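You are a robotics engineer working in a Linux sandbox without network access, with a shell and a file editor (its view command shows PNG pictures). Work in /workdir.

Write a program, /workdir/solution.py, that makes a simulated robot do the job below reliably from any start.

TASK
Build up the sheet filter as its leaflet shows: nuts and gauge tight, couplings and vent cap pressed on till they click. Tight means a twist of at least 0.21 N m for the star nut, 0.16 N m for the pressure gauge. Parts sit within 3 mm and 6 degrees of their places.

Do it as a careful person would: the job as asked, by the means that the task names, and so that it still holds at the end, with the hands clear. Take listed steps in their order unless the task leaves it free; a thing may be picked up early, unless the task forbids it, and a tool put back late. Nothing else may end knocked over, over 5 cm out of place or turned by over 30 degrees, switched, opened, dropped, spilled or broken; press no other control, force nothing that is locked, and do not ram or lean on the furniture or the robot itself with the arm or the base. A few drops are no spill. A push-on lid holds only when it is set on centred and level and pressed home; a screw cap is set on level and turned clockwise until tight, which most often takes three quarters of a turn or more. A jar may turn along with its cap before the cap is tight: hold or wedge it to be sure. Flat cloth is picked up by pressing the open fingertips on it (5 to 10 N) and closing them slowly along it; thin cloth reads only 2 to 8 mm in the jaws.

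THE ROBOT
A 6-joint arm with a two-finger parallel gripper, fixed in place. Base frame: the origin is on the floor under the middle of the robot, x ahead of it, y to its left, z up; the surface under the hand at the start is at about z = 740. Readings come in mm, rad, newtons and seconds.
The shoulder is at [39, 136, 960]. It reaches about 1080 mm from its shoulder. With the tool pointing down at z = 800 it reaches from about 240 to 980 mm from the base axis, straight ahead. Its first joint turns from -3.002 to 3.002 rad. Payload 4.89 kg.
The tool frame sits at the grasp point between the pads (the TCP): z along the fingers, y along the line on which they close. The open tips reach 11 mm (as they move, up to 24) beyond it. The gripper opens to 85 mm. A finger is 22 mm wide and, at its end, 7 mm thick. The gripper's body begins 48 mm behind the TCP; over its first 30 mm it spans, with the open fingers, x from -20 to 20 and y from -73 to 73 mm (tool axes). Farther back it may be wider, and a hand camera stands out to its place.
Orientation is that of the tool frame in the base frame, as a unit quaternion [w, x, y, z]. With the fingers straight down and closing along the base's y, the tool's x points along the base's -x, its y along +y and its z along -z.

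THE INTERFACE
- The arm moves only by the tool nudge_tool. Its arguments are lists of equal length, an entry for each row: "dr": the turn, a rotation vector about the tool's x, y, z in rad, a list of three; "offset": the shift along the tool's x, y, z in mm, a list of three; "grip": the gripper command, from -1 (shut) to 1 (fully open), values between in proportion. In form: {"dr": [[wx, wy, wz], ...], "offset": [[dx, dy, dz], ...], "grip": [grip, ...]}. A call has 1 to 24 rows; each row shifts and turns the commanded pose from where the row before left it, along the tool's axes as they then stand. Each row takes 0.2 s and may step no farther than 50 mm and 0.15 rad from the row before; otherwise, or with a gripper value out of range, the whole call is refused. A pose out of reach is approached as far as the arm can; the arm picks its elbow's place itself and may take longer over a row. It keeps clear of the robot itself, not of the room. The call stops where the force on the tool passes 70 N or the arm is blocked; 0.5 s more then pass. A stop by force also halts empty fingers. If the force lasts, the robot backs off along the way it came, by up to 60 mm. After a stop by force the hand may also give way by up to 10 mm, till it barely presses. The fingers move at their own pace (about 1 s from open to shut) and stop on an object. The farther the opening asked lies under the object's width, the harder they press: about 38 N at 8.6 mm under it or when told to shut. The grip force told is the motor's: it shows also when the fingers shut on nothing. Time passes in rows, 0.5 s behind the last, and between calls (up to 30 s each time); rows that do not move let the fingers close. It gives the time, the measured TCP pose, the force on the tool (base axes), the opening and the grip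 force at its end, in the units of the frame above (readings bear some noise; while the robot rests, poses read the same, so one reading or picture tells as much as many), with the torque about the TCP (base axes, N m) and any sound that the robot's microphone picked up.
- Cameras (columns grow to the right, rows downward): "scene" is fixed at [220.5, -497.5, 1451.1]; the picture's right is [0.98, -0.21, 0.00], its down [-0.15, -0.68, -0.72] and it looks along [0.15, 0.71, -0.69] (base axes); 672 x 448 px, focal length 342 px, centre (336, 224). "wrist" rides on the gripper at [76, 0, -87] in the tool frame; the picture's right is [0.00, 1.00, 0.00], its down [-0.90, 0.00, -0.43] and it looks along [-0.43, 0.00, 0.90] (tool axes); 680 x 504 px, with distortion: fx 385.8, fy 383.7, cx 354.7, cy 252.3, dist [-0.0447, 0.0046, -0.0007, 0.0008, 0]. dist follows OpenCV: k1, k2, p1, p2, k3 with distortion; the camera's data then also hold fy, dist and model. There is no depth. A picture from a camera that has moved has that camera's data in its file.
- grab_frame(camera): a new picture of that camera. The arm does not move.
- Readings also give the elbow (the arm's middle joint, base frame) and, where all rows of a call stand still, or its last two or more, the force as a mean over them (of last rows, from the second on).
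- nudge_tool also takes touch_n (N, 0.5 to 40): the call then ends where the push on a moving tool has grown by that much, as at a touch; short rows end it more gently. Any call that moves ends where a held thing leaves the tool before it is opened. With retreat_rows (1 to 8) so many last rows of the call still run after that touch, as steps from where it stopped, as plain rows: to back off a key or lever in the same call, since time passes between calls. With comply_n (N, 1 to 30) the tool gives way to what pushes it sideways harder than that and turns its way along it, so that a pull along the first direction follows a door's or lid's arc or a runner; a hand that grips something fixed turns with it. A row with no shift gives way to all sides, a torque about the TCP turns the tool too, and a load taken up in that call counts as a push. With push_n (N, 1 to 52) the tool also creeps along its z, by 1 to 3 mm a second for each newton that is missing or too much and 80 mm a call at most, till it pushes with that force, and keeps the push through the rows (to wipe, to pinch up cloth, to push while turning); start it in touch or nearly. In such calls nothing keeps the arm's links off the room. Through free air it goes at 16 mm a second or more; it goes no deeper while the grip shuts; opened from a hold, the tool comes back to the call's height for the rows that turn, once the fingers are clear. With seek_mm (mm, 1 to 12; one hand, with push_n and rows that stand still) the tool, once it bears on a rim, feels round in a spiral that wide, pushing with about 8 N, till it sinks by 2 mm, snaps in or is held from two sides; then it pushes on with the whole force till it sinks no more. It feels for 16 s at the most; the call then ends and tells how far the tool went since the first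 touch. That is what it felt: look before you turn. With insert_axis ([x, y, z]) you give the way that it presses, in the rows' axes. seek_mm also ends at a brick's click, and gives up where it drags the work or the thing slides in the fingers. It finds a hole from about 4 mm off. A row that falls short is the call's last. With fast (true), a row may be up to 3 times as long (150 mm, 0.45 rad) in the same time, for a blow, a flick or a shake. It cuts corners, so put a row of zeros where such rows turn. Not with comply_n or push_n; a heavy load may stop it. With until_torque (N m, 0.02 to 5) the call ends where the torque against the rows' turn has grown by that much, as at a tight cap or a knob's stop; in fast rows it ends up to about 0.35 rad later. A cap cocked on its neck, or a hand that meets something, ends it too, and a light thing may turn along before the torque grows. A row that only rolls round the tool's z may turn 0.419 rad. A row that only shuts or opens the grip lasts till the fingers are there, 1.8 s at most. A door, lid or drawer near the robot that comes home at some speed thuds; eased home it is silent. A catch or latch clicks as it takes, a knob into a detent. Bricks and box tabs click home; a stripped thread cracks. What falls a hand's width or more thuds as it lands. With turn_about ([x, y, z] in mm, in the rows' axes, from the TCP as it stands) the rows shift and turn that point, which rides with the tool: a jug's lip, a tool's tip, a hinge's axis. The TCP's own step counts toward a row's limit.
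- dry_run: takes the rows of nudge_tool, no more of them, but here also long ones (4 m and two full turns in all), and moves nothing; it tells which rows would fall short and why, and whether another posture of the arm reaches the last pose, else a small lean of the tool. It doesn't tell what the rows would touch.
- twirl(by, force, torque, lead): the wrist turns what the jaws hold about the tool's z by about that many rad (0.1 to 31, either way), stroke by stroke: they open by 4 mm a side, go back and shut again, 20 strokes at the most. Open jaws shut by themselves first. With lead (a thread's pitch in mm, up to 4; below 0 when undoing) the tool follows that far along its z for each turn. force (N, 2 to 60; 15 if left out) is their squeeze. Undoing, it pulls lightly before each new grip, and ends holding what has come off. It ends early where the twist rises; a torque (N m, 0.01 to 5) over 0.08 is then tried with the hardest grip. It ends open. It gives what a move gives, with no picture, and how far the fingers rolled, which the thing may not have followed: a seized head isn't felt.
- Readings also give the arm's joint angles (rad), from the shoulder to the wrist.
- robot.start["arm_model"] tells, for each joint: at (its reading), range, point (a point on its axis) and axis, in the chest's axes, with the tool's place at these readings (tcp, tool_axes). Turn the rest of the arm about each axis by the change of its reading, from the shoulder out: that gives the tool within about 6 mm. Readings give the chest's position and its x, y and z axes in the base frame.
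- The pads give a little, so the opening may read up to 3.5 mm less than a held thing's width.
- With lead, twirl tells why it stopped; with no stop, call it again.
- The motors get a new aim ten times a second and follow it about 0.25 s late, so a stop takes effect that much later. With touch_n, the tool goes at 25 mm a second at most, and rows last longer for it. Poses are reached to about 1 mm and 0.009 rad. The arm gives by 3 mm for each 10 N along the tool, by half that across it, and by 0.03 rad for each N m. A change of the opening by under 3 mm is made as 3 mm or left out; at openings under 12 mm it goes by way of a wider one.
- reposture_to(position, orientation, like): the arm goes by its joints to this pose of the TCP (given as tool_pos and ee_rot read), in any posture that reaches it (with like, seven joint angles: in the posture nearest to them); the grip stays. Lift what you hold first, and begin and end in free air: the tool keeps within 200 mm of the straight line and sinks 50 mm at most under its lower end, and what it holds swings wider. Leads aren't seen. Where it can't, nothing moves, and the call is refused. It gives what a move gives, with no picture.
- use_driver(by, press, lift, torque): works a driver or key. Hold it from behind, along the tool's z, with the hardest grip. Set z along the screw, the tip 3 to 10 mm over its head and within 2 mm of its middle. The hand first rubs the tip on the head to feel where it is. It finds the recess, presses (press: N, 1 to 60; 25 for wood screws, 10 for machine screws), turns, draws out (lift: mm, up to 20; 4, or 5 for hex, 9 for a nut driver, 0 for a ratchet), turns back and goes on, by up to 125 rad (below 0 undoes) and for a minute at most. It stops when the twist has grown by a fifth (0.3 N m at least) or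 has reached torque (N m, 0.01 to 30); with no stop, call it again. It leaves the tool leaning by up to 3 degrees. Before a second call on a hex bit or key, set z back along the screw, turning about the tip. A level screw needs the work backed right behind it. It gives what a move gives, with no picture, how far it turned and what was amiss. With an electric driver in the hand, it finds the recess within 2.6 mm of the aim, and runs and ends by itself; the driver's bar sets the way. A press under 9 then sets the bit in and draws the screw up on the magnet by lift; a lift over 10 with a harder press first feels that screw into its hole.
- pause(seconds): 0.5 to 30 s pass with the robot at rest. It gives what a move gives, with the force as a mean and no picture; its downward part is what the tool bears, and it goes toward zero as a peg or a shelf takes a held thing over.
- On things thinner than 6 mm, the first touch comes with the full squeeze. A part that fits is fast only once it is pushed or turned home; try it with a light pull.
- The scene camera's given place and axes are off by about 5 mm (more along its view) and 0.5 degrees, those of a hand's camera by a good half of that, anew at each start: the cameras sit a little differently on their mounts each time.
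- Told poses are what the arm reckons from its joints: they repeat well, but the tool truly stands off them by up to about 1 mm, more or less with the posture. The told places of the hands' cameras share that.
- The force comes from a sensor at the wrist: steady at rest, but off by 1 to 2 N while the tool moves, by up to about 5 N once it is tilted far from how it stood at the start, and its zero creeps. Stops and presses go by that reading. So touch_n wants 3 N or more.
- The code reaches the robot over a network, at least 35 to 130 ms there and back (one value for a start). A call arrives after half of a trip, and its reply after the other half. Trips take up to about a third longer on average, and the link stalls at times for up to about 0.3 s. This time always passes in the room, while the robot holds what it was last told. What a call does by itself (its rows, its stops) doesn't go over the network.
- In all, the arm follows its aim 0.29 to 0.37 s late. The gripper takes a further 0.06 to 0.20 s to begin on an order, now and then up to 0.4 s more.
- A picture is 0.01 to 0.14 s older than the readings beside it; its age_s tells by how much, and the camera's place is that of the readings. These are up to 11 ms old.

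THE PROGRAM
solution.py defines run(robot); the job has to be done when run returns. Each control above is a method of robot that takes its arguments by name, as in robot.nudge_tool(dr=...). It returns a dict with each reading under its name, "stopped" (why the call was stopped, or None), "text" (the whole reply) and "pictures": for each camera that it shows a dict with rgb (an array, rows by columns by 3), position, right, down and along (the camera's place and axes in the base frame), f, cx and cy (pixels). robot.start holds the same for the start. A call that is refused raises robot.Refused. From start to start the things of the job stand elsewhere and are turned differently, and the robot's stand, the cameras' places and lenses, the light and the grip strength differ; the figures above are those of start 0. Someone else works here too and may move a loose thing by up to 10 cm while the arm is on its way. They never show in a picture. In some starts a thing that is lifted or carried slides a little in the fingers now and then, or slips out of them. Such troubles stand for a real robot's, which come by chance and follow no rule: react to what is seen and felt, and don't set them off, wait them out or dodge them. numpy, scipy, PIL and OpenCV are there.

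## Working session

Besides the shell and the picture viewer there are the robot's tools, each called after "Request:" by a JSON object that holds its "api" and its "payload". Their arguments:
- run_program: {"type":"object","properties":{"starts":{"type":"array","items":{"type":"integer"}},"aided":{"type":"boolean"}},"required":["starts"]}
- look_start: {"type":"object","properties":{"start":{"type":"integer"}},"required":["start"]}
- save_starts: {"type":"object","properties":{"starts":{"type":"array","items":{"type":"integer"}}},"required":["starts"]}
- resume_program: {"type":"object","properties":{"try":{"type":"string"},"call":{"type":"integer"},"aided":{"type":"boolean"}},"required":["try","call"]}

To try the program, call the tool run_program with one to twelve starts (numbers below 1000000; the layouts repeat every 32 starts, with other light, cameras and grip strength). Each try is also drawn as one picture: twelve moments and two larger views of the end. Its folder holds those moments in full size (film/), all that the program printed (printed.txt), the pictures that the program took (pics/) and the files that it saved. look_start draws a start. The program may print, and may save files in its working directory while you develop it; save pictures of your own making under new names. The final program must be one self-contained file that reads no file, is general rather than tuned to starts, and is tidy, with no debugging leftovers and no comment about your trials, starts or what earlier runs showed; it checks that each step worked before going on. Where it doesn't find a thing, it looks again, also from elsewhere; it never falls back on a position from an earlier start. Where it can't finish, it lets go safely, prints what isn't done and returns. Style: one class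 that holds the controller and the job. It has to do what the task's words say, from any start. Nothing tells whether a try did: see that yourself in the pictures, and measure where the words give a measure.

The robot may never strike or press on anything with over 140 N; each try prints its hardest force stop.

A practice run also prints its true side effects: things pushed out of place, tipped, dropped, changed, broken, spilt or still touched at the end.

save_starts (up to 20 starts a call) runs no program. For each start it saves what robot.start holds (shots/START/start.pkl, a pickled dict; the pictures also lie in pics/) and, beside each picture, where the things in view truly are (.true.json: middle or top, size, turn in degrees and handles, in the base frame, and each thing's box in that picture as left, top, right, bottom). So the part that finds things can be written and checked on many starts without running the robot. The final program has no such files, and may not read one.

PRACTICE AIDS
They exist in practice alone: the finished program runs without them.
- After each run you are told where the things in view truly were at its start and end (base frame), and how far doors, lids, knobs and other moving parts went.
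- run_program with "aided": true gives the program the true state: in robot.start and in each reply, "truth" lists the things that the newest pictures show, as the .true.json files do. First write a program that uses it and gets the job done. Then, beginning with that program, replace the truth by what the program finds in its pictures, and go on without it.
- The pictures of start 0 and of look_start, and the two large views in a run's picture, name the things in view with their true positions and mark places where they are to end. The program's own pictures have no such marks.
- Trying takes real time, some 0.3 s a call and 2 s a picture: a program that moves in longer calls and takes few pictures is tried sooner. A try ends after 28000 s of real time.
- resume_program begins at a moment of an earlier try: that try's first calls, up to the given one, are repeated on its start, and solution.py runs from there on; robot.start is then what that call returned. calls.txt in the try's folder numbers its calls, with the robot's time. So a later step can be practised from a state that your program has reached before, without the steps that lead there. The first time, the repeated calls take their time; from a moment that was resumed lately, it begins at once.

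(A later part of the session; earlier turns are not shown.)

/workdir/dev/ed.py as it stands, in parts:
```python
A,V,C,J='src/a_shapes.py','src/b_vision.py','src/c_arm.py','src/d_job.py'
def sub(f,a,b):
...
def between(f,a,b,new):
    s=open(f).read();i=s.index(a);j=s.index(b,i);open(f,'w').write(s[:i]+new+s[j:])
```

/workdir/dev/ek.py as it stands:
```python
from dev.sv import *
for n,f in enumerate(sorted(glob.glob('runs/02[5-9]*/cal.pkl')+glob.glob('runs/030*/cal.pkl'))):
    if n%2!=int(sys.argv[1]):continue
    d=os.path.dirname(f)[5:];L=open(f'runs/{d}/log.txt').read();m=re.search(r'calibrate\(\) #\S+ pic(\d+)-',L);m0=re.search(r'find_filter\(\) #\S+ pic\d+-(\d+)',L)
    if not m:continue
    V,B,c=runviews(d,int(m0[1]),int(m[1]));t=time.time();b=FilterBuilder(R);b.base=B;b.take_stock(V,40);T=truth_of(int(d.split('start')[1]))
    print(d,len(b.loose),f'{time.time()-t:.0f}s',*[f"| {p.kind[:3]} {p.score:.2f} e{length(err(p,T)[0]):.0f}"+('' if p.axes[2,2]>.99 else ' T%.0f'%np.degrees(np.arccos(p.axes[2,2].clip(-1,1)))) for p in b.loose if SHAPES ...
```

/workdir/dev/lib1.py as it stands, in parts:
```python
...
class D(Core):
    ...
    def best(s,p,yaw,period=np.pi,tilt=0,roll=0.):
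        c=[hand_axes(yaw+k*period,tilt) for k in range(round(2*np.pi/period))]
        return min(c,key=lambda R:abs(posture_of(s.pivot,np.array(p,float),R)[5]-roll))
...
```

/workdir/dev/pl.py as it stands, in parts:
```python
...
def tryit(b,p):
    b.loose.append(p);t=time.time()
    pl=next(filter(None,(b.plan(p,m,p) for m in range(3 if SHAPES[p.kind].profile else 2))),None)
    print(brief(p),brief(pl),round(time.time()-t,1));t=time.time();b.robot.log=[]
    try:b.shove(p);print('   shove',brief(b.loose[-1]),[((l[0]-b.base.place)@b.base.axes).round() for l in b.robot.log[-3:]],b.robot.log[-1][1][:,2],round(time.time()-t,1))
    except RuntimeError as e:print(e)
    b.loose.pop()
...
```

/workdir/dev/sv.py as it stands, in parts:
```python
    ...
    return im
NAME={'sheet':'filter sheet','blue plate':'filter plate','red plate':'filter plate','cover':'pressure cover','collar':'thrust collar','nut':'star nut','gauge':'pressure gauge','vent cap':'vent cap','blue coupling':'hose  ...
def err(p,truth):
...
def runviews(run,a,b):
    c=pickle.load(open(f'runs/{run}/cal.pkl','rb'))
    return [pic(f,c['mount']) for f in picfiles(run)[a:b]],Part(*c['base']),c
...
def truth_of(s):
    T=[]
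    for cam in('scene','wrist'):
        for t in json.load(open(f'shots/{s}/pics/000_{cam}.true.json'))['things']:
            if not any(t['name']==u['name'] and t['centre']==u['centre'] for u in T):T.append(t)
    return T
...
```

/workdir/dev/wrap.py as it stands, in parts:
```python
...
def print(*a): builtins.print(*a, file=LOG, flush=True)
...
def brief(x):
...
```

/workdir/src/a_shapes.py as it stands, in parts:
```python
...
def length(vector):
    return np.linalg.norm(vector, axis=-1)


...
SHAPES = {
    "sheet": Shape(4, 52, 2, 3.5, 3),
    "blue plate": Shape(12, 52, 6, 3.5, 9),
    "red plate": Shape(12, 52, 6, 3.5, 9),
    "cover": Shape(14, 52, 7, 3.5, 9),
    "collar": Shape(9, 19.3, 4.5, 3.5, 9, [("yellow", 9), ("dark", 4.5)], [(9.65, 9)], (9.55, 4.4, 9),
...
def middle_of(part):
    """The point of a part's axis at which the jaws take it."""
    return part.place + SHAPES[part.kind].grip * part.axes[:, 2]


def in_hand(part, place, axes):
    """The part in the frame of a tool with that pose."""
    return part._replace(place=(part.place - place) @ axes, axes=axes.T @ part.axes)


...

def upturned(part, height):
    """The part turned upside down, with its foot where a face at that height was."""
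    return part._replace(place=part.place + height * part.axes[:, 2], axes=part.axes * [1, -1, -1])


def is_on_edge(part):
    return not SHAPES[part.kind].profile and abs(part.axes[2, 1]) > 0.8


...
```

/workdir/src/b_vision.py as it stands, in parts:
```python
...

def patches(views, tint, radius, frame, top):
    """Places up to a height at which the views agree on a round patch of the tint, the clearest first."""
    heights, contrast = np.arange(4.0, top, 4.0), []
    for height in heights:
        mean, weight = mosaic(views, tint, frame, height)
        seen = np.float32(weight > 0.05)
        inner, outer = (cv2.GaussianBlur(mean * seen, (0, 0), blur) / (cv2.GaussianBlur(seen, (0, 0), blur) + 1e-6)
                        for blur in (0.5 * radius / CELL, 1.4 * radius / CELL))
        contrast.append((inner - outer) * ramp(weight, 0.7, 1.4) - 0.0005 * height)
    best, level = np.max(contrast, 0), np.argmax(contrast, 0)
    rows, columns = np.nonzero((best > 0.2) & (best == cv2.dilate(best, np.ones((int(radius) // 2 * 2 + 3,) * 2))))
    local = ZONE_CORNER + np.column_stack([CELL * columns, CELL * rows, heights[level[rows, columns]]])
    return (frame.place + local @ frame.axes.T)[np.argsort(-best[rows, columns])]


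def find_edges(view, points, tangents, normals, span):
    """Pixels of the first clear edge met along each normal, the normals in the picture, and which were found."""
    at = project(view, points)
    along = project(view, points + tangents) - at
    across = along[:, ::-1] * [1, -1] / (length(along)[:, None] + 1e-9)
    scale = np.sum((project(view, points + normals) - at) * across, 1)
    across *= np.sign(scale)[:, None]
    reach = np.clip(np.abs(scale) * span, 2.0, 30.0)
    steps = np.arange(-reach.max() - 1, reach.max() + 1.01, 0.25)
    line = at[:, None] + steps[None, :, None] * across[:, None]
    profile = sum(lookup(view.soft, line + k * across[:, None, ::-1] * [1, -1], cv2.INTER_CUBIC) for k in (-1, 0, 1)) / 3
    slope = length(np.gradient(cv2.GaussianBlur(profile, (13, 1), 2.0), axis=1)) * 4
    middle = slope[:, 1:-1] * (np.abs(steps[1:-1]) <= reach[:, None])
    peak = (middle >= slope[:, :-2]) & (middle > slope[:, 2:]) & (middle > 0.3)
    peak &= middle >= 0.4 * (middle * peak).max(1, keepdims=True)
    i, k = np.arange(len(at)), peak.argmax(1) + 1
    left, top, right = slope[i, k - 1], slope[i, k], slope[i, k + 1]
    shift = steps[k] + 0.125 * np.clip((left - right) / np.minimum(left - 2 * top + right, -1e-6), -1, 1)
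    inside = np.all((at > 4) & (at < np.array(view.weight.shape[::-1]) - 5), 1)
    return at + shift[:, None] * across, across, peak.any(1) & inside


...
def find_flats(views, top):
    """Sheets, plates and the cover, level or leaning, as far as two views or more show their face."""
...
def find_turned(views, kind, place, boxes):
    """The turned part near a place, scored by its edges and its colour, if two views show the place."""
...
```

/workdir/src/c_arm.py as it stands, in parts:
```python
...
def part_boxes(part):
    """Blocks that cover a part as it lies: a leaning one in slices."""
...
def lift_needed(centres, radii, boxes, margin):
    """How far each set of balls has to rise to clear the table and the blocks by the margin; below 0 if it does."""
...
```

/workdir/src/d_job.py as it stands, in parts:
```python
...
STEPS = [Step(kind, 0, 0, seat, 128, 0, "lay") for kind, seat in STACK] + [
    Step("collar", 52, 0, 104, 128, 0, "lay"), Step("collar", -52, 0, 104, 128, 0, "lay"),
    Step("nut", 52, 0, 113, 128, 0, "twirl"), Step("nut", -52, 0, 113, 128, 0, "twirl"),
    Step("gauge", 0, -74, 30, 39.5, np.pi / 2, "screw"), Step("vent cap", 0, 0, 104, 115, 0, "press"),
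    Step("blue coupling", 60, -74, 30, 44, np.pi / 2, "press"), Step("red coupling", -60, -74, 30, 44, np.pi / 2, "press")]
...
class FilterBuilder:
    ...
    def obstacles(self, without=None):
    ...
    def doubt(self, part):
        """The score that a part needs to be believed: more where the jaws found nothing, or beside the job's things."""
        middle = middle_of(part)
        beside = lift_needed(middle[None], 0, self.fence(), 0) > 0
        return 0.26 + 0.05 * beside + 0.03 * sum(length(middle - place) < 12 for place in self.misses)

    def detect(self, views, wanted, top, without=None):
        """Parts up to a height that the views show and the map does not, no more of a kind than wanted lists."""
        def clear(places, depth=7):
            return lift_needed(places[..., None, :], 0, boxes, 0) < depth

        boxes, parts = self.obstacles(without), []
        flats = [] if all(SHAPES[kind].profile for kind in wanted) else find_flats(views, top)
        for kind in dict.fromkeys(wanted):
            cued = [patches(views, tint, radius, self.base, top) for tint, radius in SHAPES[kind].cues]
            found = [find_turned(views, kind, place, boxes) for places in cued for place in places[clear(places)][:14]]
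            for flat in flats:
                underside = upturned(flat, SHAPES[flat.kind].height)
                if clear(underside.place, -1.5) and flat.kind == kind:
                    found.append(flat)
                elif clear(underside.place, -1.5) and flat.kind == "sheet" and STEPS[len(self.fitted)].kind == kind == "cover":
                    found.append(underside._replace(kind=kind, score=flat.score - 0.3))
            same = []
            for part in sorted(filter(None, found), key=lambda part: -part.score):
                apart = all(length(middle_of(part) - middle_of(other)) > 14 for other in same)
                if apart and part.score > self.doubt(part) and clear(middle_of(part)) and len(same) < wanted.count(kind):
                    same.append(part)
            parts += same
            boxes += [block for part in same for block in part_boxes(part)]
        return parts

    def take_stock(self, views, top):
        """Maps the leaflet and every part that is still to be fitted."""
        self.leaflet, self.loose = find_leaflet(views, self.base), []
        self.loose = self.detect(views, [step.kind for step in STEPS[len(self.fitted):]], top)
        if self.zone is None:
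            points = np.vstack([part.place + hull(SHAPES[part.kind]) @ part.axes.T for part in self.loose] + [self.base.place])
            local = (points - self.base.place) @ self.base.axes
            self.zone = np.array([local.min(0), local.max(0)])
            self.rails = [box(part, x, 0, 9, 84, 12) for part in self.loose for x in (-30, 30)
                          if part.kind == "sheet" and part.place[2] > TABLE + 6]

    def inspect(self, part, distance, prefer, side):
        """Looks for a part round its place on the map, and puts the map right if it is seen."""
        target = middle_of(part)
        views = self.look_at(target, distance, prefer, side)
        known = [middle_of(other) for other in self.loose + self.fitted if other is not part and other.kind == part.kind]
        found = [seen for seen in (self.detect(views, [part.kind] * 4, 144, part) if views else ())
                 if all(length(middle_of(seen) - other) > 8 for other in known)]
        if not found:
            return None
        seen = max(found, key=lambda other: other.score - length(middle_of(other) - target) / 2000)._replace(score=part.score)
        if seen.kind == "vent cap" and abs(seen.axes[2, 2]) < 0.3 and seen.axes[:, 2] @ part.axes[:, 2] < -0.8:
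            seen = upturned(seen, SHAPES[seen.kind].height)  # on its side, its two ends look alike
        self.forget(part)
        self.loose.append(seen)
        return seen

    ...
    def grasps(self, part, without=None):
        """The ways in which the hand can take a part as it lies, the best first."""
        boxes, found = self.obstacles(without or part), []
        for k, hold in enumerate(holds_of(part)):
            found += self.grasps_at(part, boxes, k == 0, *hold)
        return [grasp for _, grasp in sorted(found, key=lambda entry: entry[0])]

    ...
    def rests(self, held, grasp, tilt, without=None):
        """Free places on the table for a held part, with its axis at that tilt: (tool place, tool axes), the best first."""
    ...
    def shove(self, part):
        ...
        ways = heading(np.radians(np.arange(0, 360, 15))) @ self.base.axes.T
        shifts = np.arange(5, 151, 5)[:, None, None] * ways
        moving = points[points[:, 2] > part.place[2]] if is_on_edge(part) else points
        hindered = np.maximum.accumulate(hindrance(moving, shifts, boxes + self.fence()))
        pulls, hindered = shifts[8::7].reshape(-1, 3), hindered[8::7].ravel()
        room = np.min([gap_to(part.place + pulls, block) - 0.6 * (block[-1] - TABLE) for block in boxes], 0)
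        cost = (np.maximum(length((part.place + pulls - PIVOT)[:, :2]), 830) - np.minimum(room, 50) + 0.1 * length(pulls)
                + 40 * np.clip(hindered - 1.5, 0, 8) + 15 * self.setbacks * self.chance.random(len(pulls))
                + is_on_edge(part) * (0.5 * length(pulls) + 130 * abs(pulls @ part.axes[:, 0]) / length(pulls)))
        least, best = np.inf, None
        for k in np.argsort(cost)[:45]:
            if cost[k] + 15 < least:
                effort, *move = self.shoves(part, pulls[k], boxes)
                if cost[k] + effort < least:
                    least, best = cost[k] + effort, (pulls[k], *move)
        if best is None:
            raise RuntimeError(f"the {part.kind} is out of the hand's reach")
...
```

View /workdir/dev/o.png

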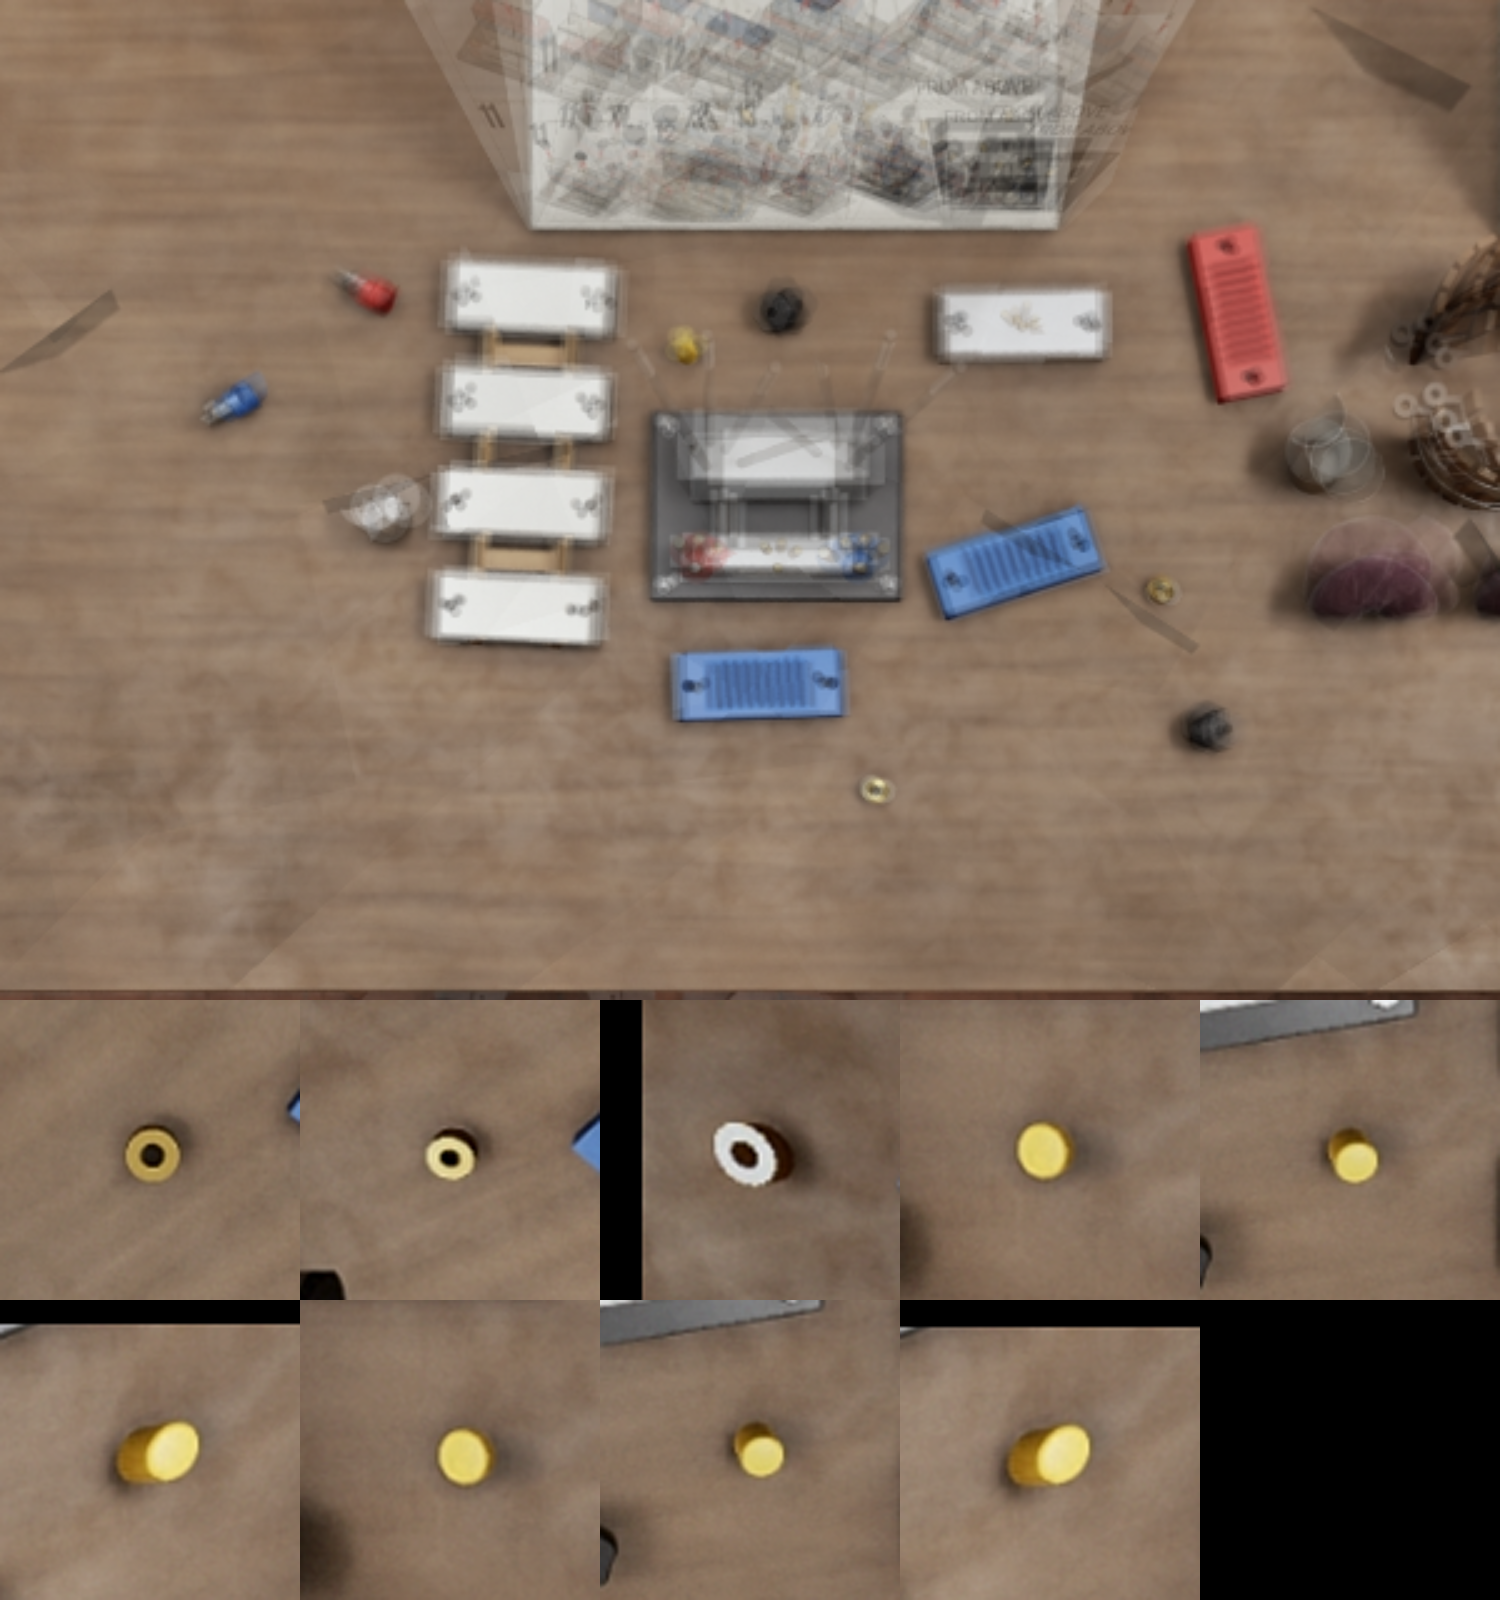

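```bash
cd /workdir && export OMP_NUM_THREADS=1 OPENBLAS_NUM_THREADS=1 && cat > dev/t3.py <<'EOF'
from dev.sv import *
import inspect as I
src=open('src/b_vision.py').read();s=src[src.index('def patches'):src.index('def find_edges')].replace('best > 0.2','best > 0.05').replace('[np.argsort(-best[rows, columns])]','[np.argsort(-best[rows, columns])],-np.sort(-best[rows,columns])').replace('def patches','def patches2');exec(s)
for f in sorted(glob.glob('runs/02[89]*/cal.pkl')+glob.glob('runs/030*/cal.pkl')):
    d=os.path.dirname(f)[5:];L=open(f'runs/{d}/log.txt').read();m=re.search(r'calibrate\(\) #\S+ pic(\d+)-',L);m0=re.search(r'find_filter\(\) #\S+ pic\d+-(\d+)',L)
    if not m:continue
    V,B,c=runviews(d,int(m0[1]),int(m[1]));T=[t for t in truth_of(int(d.split('start')[1])) if t['name']=='thrust collar']
    P=[patches2(V,t,r,B,40) for t,r in SHAPES['collar'].cues];out=[]
    for t in T:
        o=[]
        for pl,sc in P:
            k=np.flatnonzero(length(pl-t['centre'])<14);o.append('%.2f#%d'%(sc[k[0]],k[0]) if len(k) else '-')
        out.append('/'.join(o))
    print(d,out,[(sc>.12).sum() for _,sc in P],[(sc>.2).sum() for _,sc in P])
EOF
python -m dev.t3 | sed 's/np.int64//g'
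```

```text
028_start0 ['0.41#1/0.63#19', '0.23#2/0.60#21'] [(6), (351)] [(3), (173)]
028_start12 ['0.56#0/0.40#38', '0.22#2/0.37#51'] [(6), (351)] [(3), (165)]
028_start2 [] [(7), (375)] [(6), (216)]
028_start22 ['0.40#1/0.48#28', '0.38#2/0.45#33'] [(10), (353)] [(4), (212)]
028_start26 ['0.33#2/0.53#29', '0.47#1/0.53#28'] [(7), (303)] [(4), (173)]
028_start29 ['0.29#3/0.82#17'] [(8), (528)] [(6), (329)]
028_start5 ['0.34#1/0.77#17', '0.16#5/0.67#21'] [(7), (476)] [(3), (251)]
028_start6 ['0.37#1/0.51#24', '0.36#2/0.56#20'] [(7), (372)] [(3), (187)]
029_start11 ['0.51#1/0.70#19'] [(8), (422)] [(7), (217)]
029_start12 ['0.56#0/0.40#36', '0.22#2/0.37#49'] [(7), (341)] [(3), (166)]
029_start14 ['0.35#1/0.51#30', '0.29#2/0.53#26'] [(11), (391)] [(5), (230)]
029_start20 ['0.44#2/0.45#31', '0.56#0/0.50#23'] [(5), (364)] [(3), (178)]
029_start3 [] [(11), (338)] [(4), (168)]
029_start30 ['0.37#1/0.73#18', '0.35#2/0.72#19'] [(10), (423)] [(3), (227)]
029_start7 ['0.43#2/0.62#18'] [(9), (395)] [(4), (226)]
029_start8 ['0.37#2/0.63#20', '0.53#0/0.67#18'] [(11), (399)] [(6), (223)]
030_start1 ['0.38#2/0.61#19', '0.45#1/0.59#20'] [(9), (343)] [(5), (193)]
030_start10 ['0.36#2/0.50#26'] [(10), (342)] [(4), (179)]
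030_start13 ['0.33#2/0.49#21'] [(7), (357)] [(3), (172)]
030_start15 ['0.21#3/0.61#20', '0.35#1/0.65#19'] [(9), (383)] [(5), (185)]
030_start17 [] [(7), (369)] [(3), (203)]
030_start18 ['0.38#1/0.79#18', '0.38#2/0.73#20'] [(12), (464)] [(5), (257)]
030_start25 ['0.44#1/0.72#17'] [(10), (436)] [(4), (232)]
030_start4 [] [(10), (385)] [(5), (205)]
030_start9 ['0.47#1/0.65#19', '0.39#2/0.67#18'] [(9), (425)] [(4), (224)]
```

```bash
cd /workdir && export OMP_NUM_THREADS=1 OPENBLAS_NUM_THREADS=1 && cat > dev/t.py <<'EOF'
from dev.ed import *
sub(V,"(best > 0.2)","(best > 0.11)")
between(J,"    def detect(self","    def take_stock",'''    def detect(self, views, wanted, top, without=None):
        """Parts up to a height that the views show and the map does not, no more of a kind than wanted lists."""
        def clear(places, depth=7):
            return lift_needed(places[..., None, :], 0, boxes, 0) < depth

        def accept(found):
            for part in sorted(filter(None, found), key=lambda part: -part.score):
                needed = sum(other.kind == part.kind for other in parts) < wanted.count(part.kind)
                apart = all(length(middle_of(part) - middle_of(other)) > 14 for other in parts)
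                if needed and apart and part.score > self.doubt(part) and clear(middle_of(part)):
                    parts.append(part)
                    boxes.extend(part_boxes(part))

        boxes, parts = self.obstacles(without), []
        if not all(SHAPES[kind].profile for kind in wanted):
            flats = [flat for flat in find_flats(views, top) if clear(upturned(flat).place, -1.5)]
            if STEPS[len(self.fitted)].kind == "cover":  # upside down, it looks like a sheet
                flats += [upturned(flat)._replace(kind="cover", score=flat.score - 0.3) for flat in flats if flat.kind == "sheet"]
            accept(flats)
        cued = [(kind, patches(views, *cue, self.base, top)) for kind in dict.fromkeys(wanted) for cue in SHAPES[kind].cues]
        accept(find_turned(views, kind, place, boxes) for kind, places in cued for place in places[clear(places)][:14])
        return parts

''')
sub(A,'''def upturned(part, height):
    """The part turned upside down, with its foot where a face at that height was."""
    return part._replace(place=part.place + height * part.axes[:, 2], axes=part.axes * [1, -1, -1])''','''def upturned(part):
    """The part with its foot where its top is."""
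    return part._replace(place=part.place + SHAPES[part.kind].height * part.axes[:, 2], axes=part.axes * [1, -1, -1])''')
sub(J,"upturned(seen, SHAPES[seen.kind].height)","upturned(seen)")
EOF
python -m dev.t && sed -i "s/f\"| {p.kind\[:3\]} {p.score:.2f} e{length(err(p,T)\[0\]):.0f}\"/f\"{p.kind[:3]} {p.score:.2f}\"+(' e%.0f'%length(err(p,T)[0]) if 3<length(err(p,T)[0])<90 else '')/" dev/ek.py && (python -m dev.ek 0 > dev/es0.txt & python -m dev.ek 1 > dev/es1.txt; wait; sort dev/es0.txt dev/es1.txt | cut -c1-230)
```

```text
025_start1 16 24s gau 0.68 col 0.65 col 0.64 ven 0.61 nut 0.58 nut 0.57 blu 0.52 T90 red 0.49 T90
025_start21 16 29s ven 0.63 col 0.60 col 0.60 gau 0.58 nut 0.53 blu 0.53 T90 nut 0.51 red 0.48 T90
025_start7 16 28s col 0.66 gau 0.63 ven 0.61 col 0.58 nut 0.55 blu 0.53 T90 red 0.43 T90 nut 0.35
028_start0 16 33s col 0.65 ven 0.65 gau 0.63 col 0.57 nut 0.55 nut 0.52 red 0.52 T90 blu 0.50 T90
028_start12 16 30s ven 0.65 col 0.63 gau 0.59 nut 0.50 nut 0.50 col 0.49 blu 0.48 T90 red 0.44 T90
028_start2 16 30s ven 0.65 gau 0.64 col 0.63 col 0.62 nut 0.57 nut 0.54 blu 0.54 T90 red 0.43 T90
028_start22 16 33s col 0.65 col 0.65 gau 0.63 ven 0.62 nut 0.56 nut 0.53 blu 0.53 T90 red 0.44 T90
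028_start26 16 28s gau 0.65 ven 0.63 col 0.63 col 0.59 nut 0.52 red 0.50 T90 nut 0.48 blu 0.45 T90
028_start29 16 25s col 0.67 gau 0.66 col 0.63 ven 0.61 nut 0.57 nut 0.54 red 0.49 T90 blu 0.46 T90
028_start5 16 28s col 0.74 gau 0.65 col 0.64 nut 0.60 nut 0.60 ven 0.58 blu 0.45 T90 red 0.42 T90
028_start6 16 27s col 0.67 gau 0.67 ven 0.64 col 0.62 nut 0.55 red 0.52 T90 nut 0.51 blu 0.49 T90
029_start11 16 26s col 0.65 col 0.63 ven 0.62 gau 0.59 nut 0.54 nut 0.51 red 0.48 T90 blu 0.48 T90
029_start12 16 27s ven 0.64 col 0.63 gau 0.58 nut 0.51 blu 0.50 T90 col 0.50 nut 0.48 red 0.44 T90
029_start14 16 31s col 0.62 gau 0.59 col 0.56 ven 0.54 nut 0.53 nut 0.53 blu 0.47 T90 red 0.44 T90
029_start20 16 26s gau 0.69 ven 0.66 col 0.60 col 0.58 nut 0.56 nut 0.53 red 0.48 T90 blu 0.37 T90
029_start3 16 23s gau 0.66 ven 0.59 col 0.59 nut 0.58 nut 0.58 col 0.57 blu 0.54 T90 red 0.42 T90
029_start30 16 30s col 0.65 col 0.65 gau 0.61 nut 0.59 ven 0.58 nut 0.58 blu 0.47 T90 red 0.45 T90
029_start7 16 28s col 0.67 gau 0.64 col 0.63 ven 0.62 nut 0.57 blu 0.53 T90 red 0.42 T90 nut 0.42
029_start8 16 29s gau 0.67 col 0.66 col 0.63 ven 0.63 nut 0.58 nut 0.57 blu 0.55 T90 red 0.52 T90
030_start1 16 24s gau 0.68 col 0.65 col 0.65 ven 0.62 nut 0.58 nut 0.57 blu 0.55 T90 red 0.50 T90
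030_start10 16 27s gau 0.66 col 0.65 ven 0.62 col 0.60 nut 0.57 nut 0.54 red 0.53 T90 blu 0.47 T90
030_start13 16 32s col 0.68 col 0.68 gau 0.65 ven 0.64 red 0.53 T90 nut 0.52 blu 0.51 T90 nut 0.50
030_start15 16 26s col 0.66 col 0.65 gau 0.64 ven 0.62 nut 0.56 nut 0.55 blu 0.52 T90 red 0.51 T90
030_start17 16 28s ven 0.65 gau 0.61 col 0.59 nut 0.56 col 0.56 nut 0.52 red 0.51 T90 blu 0.50 T90
030_start18 16 26s col 0.69 col 0.64 nut 0.61 ven 0.58 nut 0.58 gau 0.56 red 0.46 T90 blu 0.45 T90
030_start25 16 27s col 0.65 ven 0.64 gau 0.64 col 0.63 nut 0.62 nut 0.55 red 0.51 T90 blu 0.47 T90
030_start4 16 26s col 0.67 gau 0.61 nut 0.60 ven 0.59 col 0.59 nut 0.58 blu 0.51 T90 red 0.45 T90
030_start9 16 26s col 0.65 ven 0.64 col 0.62 gau 0.62 nut 0.58 nut 0.55 blu 0.53 T90 red 0.49 T90
```

```bash
cd /workdir && export OMP_NUM_THREADS=1 OPENBLAS_NUM_THREADS=1 && cat > dev/t.py <<'EOF'
from dev.ed import *
sub(J,'''        def clear(places, depth=7):
            return lift_needed(places[..., None, :], 0, boxes, 0) < depth

''','''        def clear(places, margin=0, depth=7):
            return lift_needed(places[..., None, :], 0, boxes, margin) < depth

''')
sub(J,'''            flats = [flat for flat in find_flats(views, top) if clear(upturned(flat).place, -1.5)]
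            if STEPS[len(self.fitted)].kind == "cover":  # upside down, it looks like a sheet
                flats += [upturned(flat)._replace(kind="cover", score=flat.score - 0.3) for flat in flats if flat.kind == "sheet"]
''','''            flats = [flat for flat in find_flats(views, top) if clear(upturned(flat).place, 2.5, 0)]
            if STEPS[len(self.fitted)].kind == "cover":  # upside down, it looks like a sheet
                backs = [upturned(flat) for flat in flats if flat.kind == "sheet"]
                flats += [back._replace(kind="cover", score=back.score - 0.3) for back in backs if clear(back.place, 9, 0)]
''')
EOF
python -m dev.t && cat > dev/t3.py <<'EOF'
from dev.pl import *
import dev.sv as sv
def go(run,s,nfit,kind,ranges):
    b=mk(run,s,nfit);del b.detect;b.loose=[p for p in b.loose if p.kind!=kind];last=None
    for a,z in ranges:
        V,B,c=runviews(run,a,z);F=b.detect(V,[kind],144);T=sum((t or [] for t in c['truth'][a:z]),[])
        print(run,a,z,[(brief(p),((middle_of(p)-B.place)@B.axes).round(),round(length(err(p,T)[0]),1)) for p in F]);last=F[0] if F else last
    if last:tryit(b,last)
def rng(run,first,n=8):
    out=[]
    for l in open(f'runs/{run}/log.txt'):
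        m=re.search(r'(inspect|take_stock).* pic(\d+)-(\d+)',l)
        if m and int(m[2])>=first-2:
            out.append((int(m[2]),int(m[3])) if m[1]=='inspect' else (out[-1][1],int(m[3])))
    return [r for r in out if r[1]>r[0]][:n]
for run,s,nfit,kind,p in(('030_start1',1,7,'cover',126),('030_start17',17,7,'cover',292),('030_start15',15,3,'red plate',51),('030_start17',17,5,'blue plate',123),('030_start4',4,6,'sheet',93)):
    go(run,s,nfit,kind,rng(run,p,7))
EOF
python -m dev.t3 2>&1 | cut -c1-330
```

```text
030_start1 124 126 [('<cover [866.4 419.9 740. ] z[  0   0 100] yaw137 s0.98>', array([215., 115.,   7.]), np.float64(1.3))]
030_start1 128 130 []
030_start1 130 132 [('<cover [738.9 568.7 763.3] z[ 15  42 -90] yaw-19 s0.70>', array([ 19., 132.,  17.]), np.float64(0.8))]
030_start1 132 134 []
030_start1 134 136 [('<cover [738.8 568.7 763.6] z[ 14  38 -91] yaw161 s0.65>', array([ 19., 132.,  17.]), np.float64(0.7))]
030_start1 136 138 [('<cover [739.2 568.2 762.5] z[ 15  41 -90] yaw-19 s0.69>', array([ 19., 132.,  16.]), np.float64(1.5))]
030_start1 138 159 [('<cover [738.6 568.7 764.1] z[ 14  41 -90] yaw-19 s0.67>', array([ 19., 132.,  18.]), np.float64(0.9))]
<cover [738.6 568.7 764.1] z[ 14  41 -90] yaw-19 s0.67> None 1.3
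   shove <cover [647.7 621.2 764.1] z[ 14  41 -90] yaw-19 sinf> [array([-49., 126.,  35.]), array([-54., 125.,  35.]), array([-51., 126.,  60.])] [ 0.2 -0.1 -1. ] 1.3
030_start17 290 292 [('<cover [818.4 404.9 740. ] z[  0   0 100] yaw123 s0.97>', array([143., 119.,   7.]), np.float64(0.7))]
030_start17 294 296 []
030_start17 296 298 []
030_start17 298 300 []
030_start17 300 302 []
030_start17 302 304 []
030_start17 304 330 []
<cover [818.4 404.9 740. ] z[  0   0 100] yaw123 s0.97> [<G [818.4 404.9 764.6] z[   0    0 -100] o65 d10.5 p0 sq1> None] 0.4
   shove <cover [810.3 374.5 740. ] z[  0   0 100] yaw123 sinf> [array([164., 117.,  26.]), array([166., 112.,  26.]), array([165., 115.,  51.])] [ 0.  0. -1.] 2.0
030_start15 49 51 [('<red plate [662.5  35.9 740. ] z[  0   0 100] yaw-129 s1.00>', array([ 242., -152.,    6.]), np.float64(0.5))]
030_start15 53 55 [('<red plate [585.1 285.4 791. ] z[-71 -70  -1] yaw135 s0.95>', array([ 11., -36.,  51.]), np.float64(0.9))]
030_start15 55 57 [('<red plate [584.9 285.3 790.8] z[-71 -71   0] yaw135 s0.97>', array([ 11., -36.,  51.]), np.float64(0.7))]
030_start15 57 59 [('<red plate [585.1 285.5 790.5] z[-71 -71  -1] yaw-45 s0.96>', array([ 11., -36.,  50.]), np.float64(1.0))]
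030_start15 59 61 []
030_start15 61 63 []
030_start15 63 65 []
<red plate [585.1 285.5 790.5] z[-71 -71  -1] yaw-45 s0.96> None 0.0
   shove <red plate [528.2 228.5 790.5] z[-71 -71  -1] yaw-45 sinf> [array([  33., -145.,   95.]), array([  33., -151.,   95.]), array([  33., -148.,  120.])] [ 0.  0. -1.] 2.5
030_start17 121 123 [('<blue plate [772.5 102.2 740. ] z[  0   0 100] yaw-139 s0.97>', array([ 324., -128.,    6.]), np.float64(1.5))]
030_start17 125 127 []
030_start17 127 129 []
030_start17 129 131 []
030_start17 131 133 []
030_start17 133 135 []
030_start17 135 160 [('<blue plate [638.8 229.5 766.5] z[-81 -58  -3] yaw-55 s0.83>', array([ 138., -138.,   26.]), np.float64(1.0))]
<blue plate [638.8 229.5 766.5] z[-81 -58  -3] yaw-55 s0.83> None 0.0
   shove <blue plate [611.5 213.7 766.5] z[-81 -58  -3] yaw-55 sinf> [array([ 106., -173.,   71.]), array([ 105., -179.,   71.]), array([ 105., -176.,   96.])] [ 0.  0. -1.] 5.7
030_start4 91 93 [('<sheet [686.2 614.3 751.4] z[  0   0 100] yaw135 s0.99>', array([-200.,  126.,   13.]), np.float64(1.8))]
030_start4 95 97 []
030_start4 97 99 []
030_start4 99 101 []
030_start4 101 103 []
030_start4 103 105 []
030_start4 105 127 []
<sheet [686.2 614.3 751.4] z[  0   0 100] yaw135 s0.99> [<G [686.2 614.3 770.9] z[   0    0 -100] o65 d5.5 p0 sq1> None] 0.5
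   shove <sheet [584.8 641.5 751.4] z[  0   0 100] yaw135 sinf> [array([-248.,   60.,   28.]), array([-252.,   58.,   28.]), array([-250.,   59.,   53.])] [ 0.2 -0.  -1. ] 3.9
```

```bash
cd /workdir && export OMP_NUM_THREADS=1 OPENBLAS_NUM_THREADS=1 && python -m dev.crop 030 17:294,295,296,297,298,299,300,301:27,103,24:130 4:97,98,101,102:-14,38,33:130
```

```text
(no output)
```

View /workdir/dev/o.png

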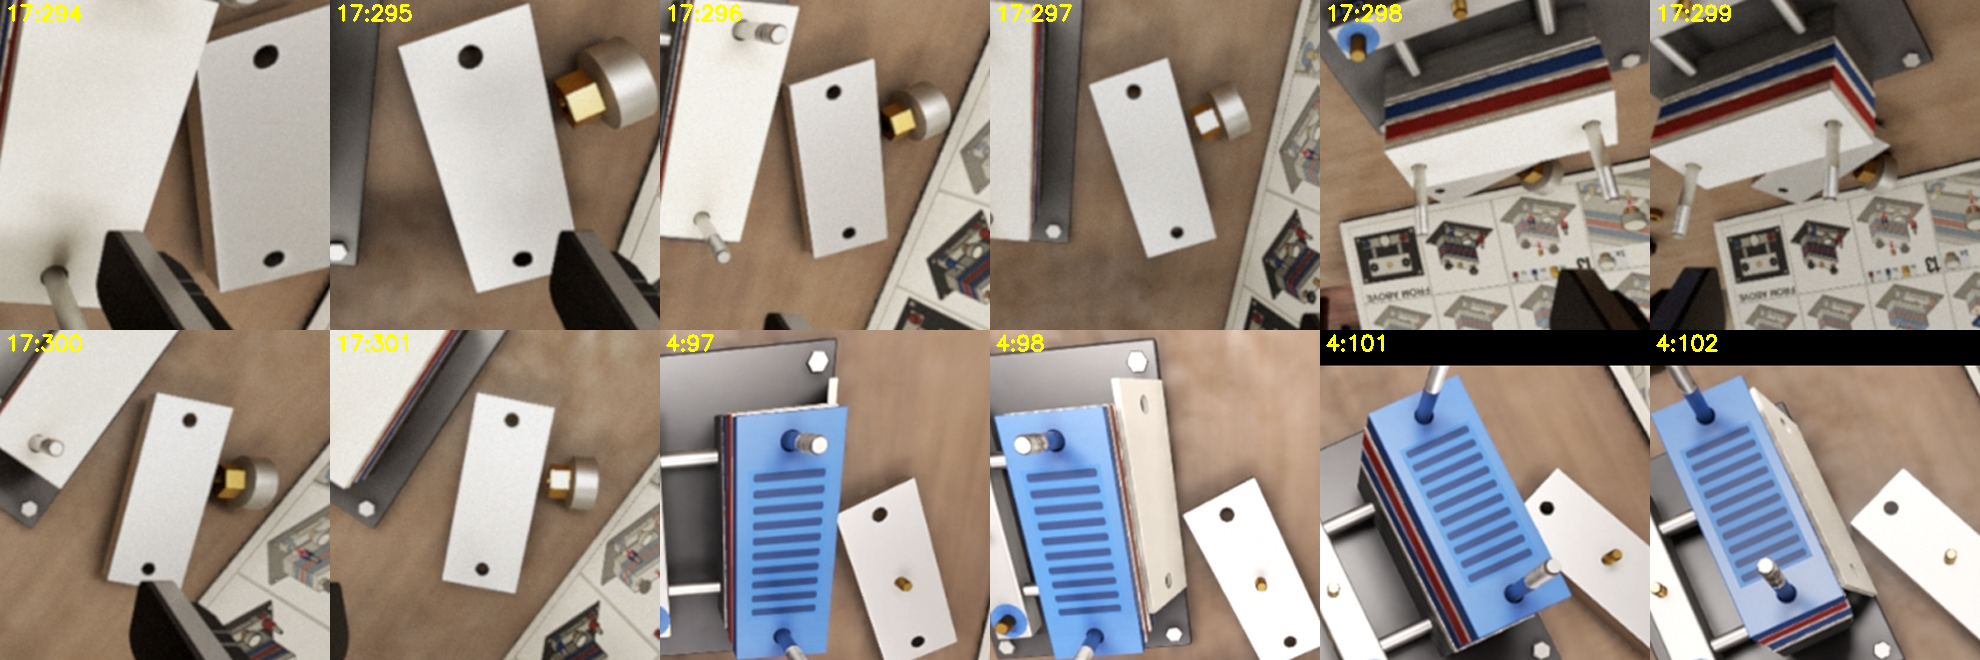

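```bash
cd /workdir && export OMP_NUM_THREADS=1 OPENBLAS_NUM_THREADS=1 && cat > dev/t.py <<'EOF'
from dev.ed import *
sub(J,"is_on_edge(part) * (0.5 * length(pulls) + 130","is_on_edge(part) * (2 * length(pulls) + 130")
EOF
python -m dev.t; cat > dev/t3.py <<'EOF'
from dev.pl import *
b=mk('030_start1',1,7);b.loose=[p for p in b.loose if p.kind!='cover'];B=b.base
for loc,z,yaw in(([200,-100,24],[14,41,-90],-19),([200,-100,25],[0,0,-100],30),([-150,-200,24],[41,-14,-90],71),([0,-200,24],[-18,0,-98],0)):
    tryit(b,P('cover',B.place+B.axes@loc,z,yaw))
EOF
python -m dev.t3; for c in "1 cover" "15 red plate" "17 blue plate" "4 sheet" "18 vent cap"; do set -- $c; s=$1; shift; grep -A3 "^DROP $*" runs/030_start$s/log.txt | grep -E "DROP|put_on" | cut -c1-110 | tail -8; done; head -5 runs/030_start1/calls.txt; grep -c . runs/030_start1/calls.txt; tail -1 runs/030_start1/log.txt
```

```text
<cover [703.7 279.2 764. ] z[ 14  41 -90] yaw-19 s1.00> None 1.5
   shove <cover [734.1 271.  764. ] z[ 14  41 -90] yaw-19 sinf> [array([ 168., -110.,   28.]), array([ 172., -107.,   28.]), array([ 170., -109.,   53.])] [-0. -0. -1.] 4.7
<cover [703.7 279.2 765. ] z[   0    0 -100] yaw30 s1.00> None 1.8
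   shove <cover [725.9 256.9 765. ] z[   0    0 -100] yaw30 sinf> [array([207., -93.,  26.]), array([212., -93.,  26.]), array([209., -93.,  51.])] [ 0. -0. -1.] 2.8
<cover [385.6 456.1 764. ] z[ 41 -14 -90] yaw71 s1.00> None 0.8
   shove <cover [377.4 425.7 764. ] z[ 41 -14 -90] yaw71 sinf> [array([-160., -168.,   28.]), array([-157., -172.,   28.]), array([-159., -170.,   53.])] [ 0. -0. -1.] 0.9
<cover [491.6 350.  764. ] z[-18   0 -98] yaw0 s1.00> None 1.4
   shove <cover [523.1 350.  764. ] z[-18   0 -98] yaw0 sinf> [array([ -23., -223.,   26.]), array([ -20., -220.,   26.]), array([ -22., -222.,   51.])] [ 0. -0. -1.] 3.1
DROP cover at [ 10.  18. 169.]
  put_on(cover) #495-497 RAISED the cover slipped out of the fingers
DROP red plate at [ 18. -35. 166.]
  put_on(red plate) #163-165 RAISED the red plate slipped out of the fingers
DROP blue plate at [  65. -149.   76.]
  put_on(blue plate) #140-142 RAISED the blue plate slipped out of the fingers
DROP blue plate at [ 19.  -8. 168.]
  put_on(blue plate) #427-429 RAISED the blue plate slipped out of the fingers
DROP sheet at [-145.  -87.   77.]
  put_on(sheet) #61-63 RAISED the sheet slipped out of the fingers
DROP sheet at [-10.  23. 164.]
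  put_on(sheet) #153-155 RAISED the sheet slipped out of the fingers
DROP sheet at [-146.  -86.   78.]
  put_on(sheet) #286-288 RAISED the sheet slipped out of the fingers
DROP sheet at [ -0.  -0. 164.]
  put_on(sheet) #354-356 RAISED the sheet slipped out of the fingers
DROP vent cap at [-107.   15.  179.]
  put_on(vent cap) #874-876 RAISED the vent cap slipped out of the fingers
1 1.0 s nudge_tool
2 3.3 s nudge_tool
3 3.4 s grab_frame
4 6.5 s nudge_tool
5 6.6 s grab_frame
1043
END clock 2305.4 calls 1043 pics 328 cpu 799
```

```bash
cd /workdir && export OMP_NUM_THREADS=1 OPENBLAS_NUM_THREADS=1 && cat > dev/t3.py <<'EOF'
from dev.pl import *
b=mk('030_start1',1,7);b.loose=[p for p in b.loose if p.kind!='cover'];B=b.base
for loc,z,yaw in(([200,-100,24],[14,41,-90],-19),([200,-100,25],[0,0,-100],30),([0,-200,24],[-18,0,-98],0)):
    p=P('cover',B.place+B.axes@loc,z,yaw);G=b.grasps(p);print(sorted({round(np.degrees(g.pitch)) for g in G}))
    for g in [g for g in G if abs(g.pitch)<2.4][:40:4]:
        h=in_hand(p,g.place,g.axes);print(brief(g),((g.place-p.place)@p.axes).round(),[len(b.rests(h,g,t,p)) for t in(1.3,-1.3)])
EOF
python -m dev.t3
```

```text
[-180, -175, -170, -165, -160, -155, -150, -145, -140, -135, -130, 130, 135, 140, 145, 150, 155, 160, 165, 170, 175]
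<G [714.6 272.9 776.6] z[-57  52 -64] o65 d6.3 p-135 sq0> [ 12.  -3. -12.] [0, 0]
<G [715.8 273.1 776.2] z[-63  51 -58] o65 d6.3 p-130 sq0> [ 13.  -4. -12.] [0, 518]
<G [676.8 286.  776.6] z[-57  52 -64] o65 d6.4 p-135 sq0> [-28.  -3. -12.] [0, 0]
<G [691.2 281.  776.6] z[ 77   6 -64] o65 d6.3 p-135 sq0> [-12.  -3. -12.] [0, 0]
<G [729.  268.  776.6] z[ 77   6 -64] o65 d6.3 p135 sq0> [ 28.  -3. -12.] [0, 0]
<G [672.3 287.5 776.6] z[ 77   6 -64] o65 d6.4 p-135 sq0> [-32.  -3. -12.] [0, 0]
<G [753.6 260.  776.2] z[-63  51 -58] o65 d6.2 p-130 sq0> [ 53.  -4. -12.] [0, 514]
<G [743.2 263.1 776.6] z[ 77   6 -64] o65 d6.0 p135 sq0> [ 43.  -3. -12.] [0, 0]
<G [729.  268.  776.6] z[ 77   6 -64] o65 d6.3 p-135 sq0> [ 28.  -3. -12.] [0, 0]
<G [638.3 299.7 776.2] z[ 81   1 -58] o65 d7.1 p-130 sq0> [-68.  -4. -12.] [0, 513]
[-180, -175, -170, -165, -160, -155, -150, -145, -140, -135, -130, -125, 125, 130, 135, 140, 145, 150, 155, 160, 165, 170, 175]
<G [692.9 273.  770.4] z[ 61  35 -71] o65 d10.3 p135 sq0> [-12.   0.  -5.] [0, 0]
<G [692.  272.5 769.3] z[ 66  38 -64] o65 d10.8 p130 sq0> [-13.   0.  -4.] [558, 0]
<G [709.3 282.5 769.3] z[ 66  38 -64] o65 d10.8 p130 sq0> [ 7. -0. -4.] [559, 0]
<G [666.8 257.9 770.4] z[-61 -35 -71] o65 d11.0 p-135 sq0> [-43.   0.  -5.] [0, 0]
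<G [726.7 292.5 769.3] z[ 66  38 -64] o65 d10.8 p130 sq0> [27.  0. -4.] [561, 0]
<G [708.5 282.  768.4] z[ 71  41 -57] o65 d10.2 p125 sq0> [ 6. -0. -3.] [564, 0]
<G [667.7 258.4 769.3] z[-66 -38 -64] o65 d10.1 p-130 sq0> [-42.  -0.  -4.] [0, 0]
<G [727.6 293.  770.4] z[ 61  35 -71] o65 d10.3 p-135 sq0> [28.  0. -5.] [0, 0]
<G [674.7 262.5 769.3] z[ 66  38 -64] o65 d10.8 p-130 sq0> [-33.   0.  -4.] [0, 518]
<G [668.5 258.9 768.1] z[-71 -41 -57] o65 d10.4 p-125 sq0> [-41.   0.  -3.] [0, 510]
[-180, -175, -170, -165, -160, -155, -150, -145, -140, -135, -130, -125, -120, -115, 115, 120, 125, 130, 135, 140, 145, 150, 155, 160, 165, 170, 175]
<G [480.3 350.  771.6] z[ 57   0 -82] o65 d10.3 p135 sq0> [-12.   0.  -5.] [0, 0]
<G [519.7 350.  764.4] z[ 57   0 -82] o65 d10.3 p135 sq0> [28.  0. -5.] [0, 0]
<G [480.3 350.  771.6] z[ 57   0 -82] o65 d10.3 p-135 sq0> [-12.   0.  -5.] [0, 0]
<G [518.5 350.  764. ] z[ 64   0 -77] o65 d10.8 p130 sq0> [26.  0. -5.] [561, 0]
<G [497.6 350.  766. ] z[ 70   0 -71] o65 d9.9 p125 sq0> [ 6.  0. -3.] [564, 0]
<G [533.2 350.  764. ] z[ 64   0 -77] o65 d9.7 p130 sq0> [41.  0. -8.] [554, 0]
<G [459.4 350.  774.3] z[ 64   0 -77] o65 d10.8 p-130 sq0> [-33.   0.  -4.] [0, 518]
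<G [478.  350.  769.6] z[ 70   0 -71] o65 d9.9 p-125 sq0> [-14.   0.  -3.] [0, 535]
<G [476.  350.  767.6] z[ 82   0 -58] o65 d10.4 p115 sq0> [-16.   0.  -1.] [569, 0]
<G [423.9 350.  779.6] z[ 70   0 -71] o65 d8.9 p125 sq0> [-69.   0.  -3.] [559, 0]
```

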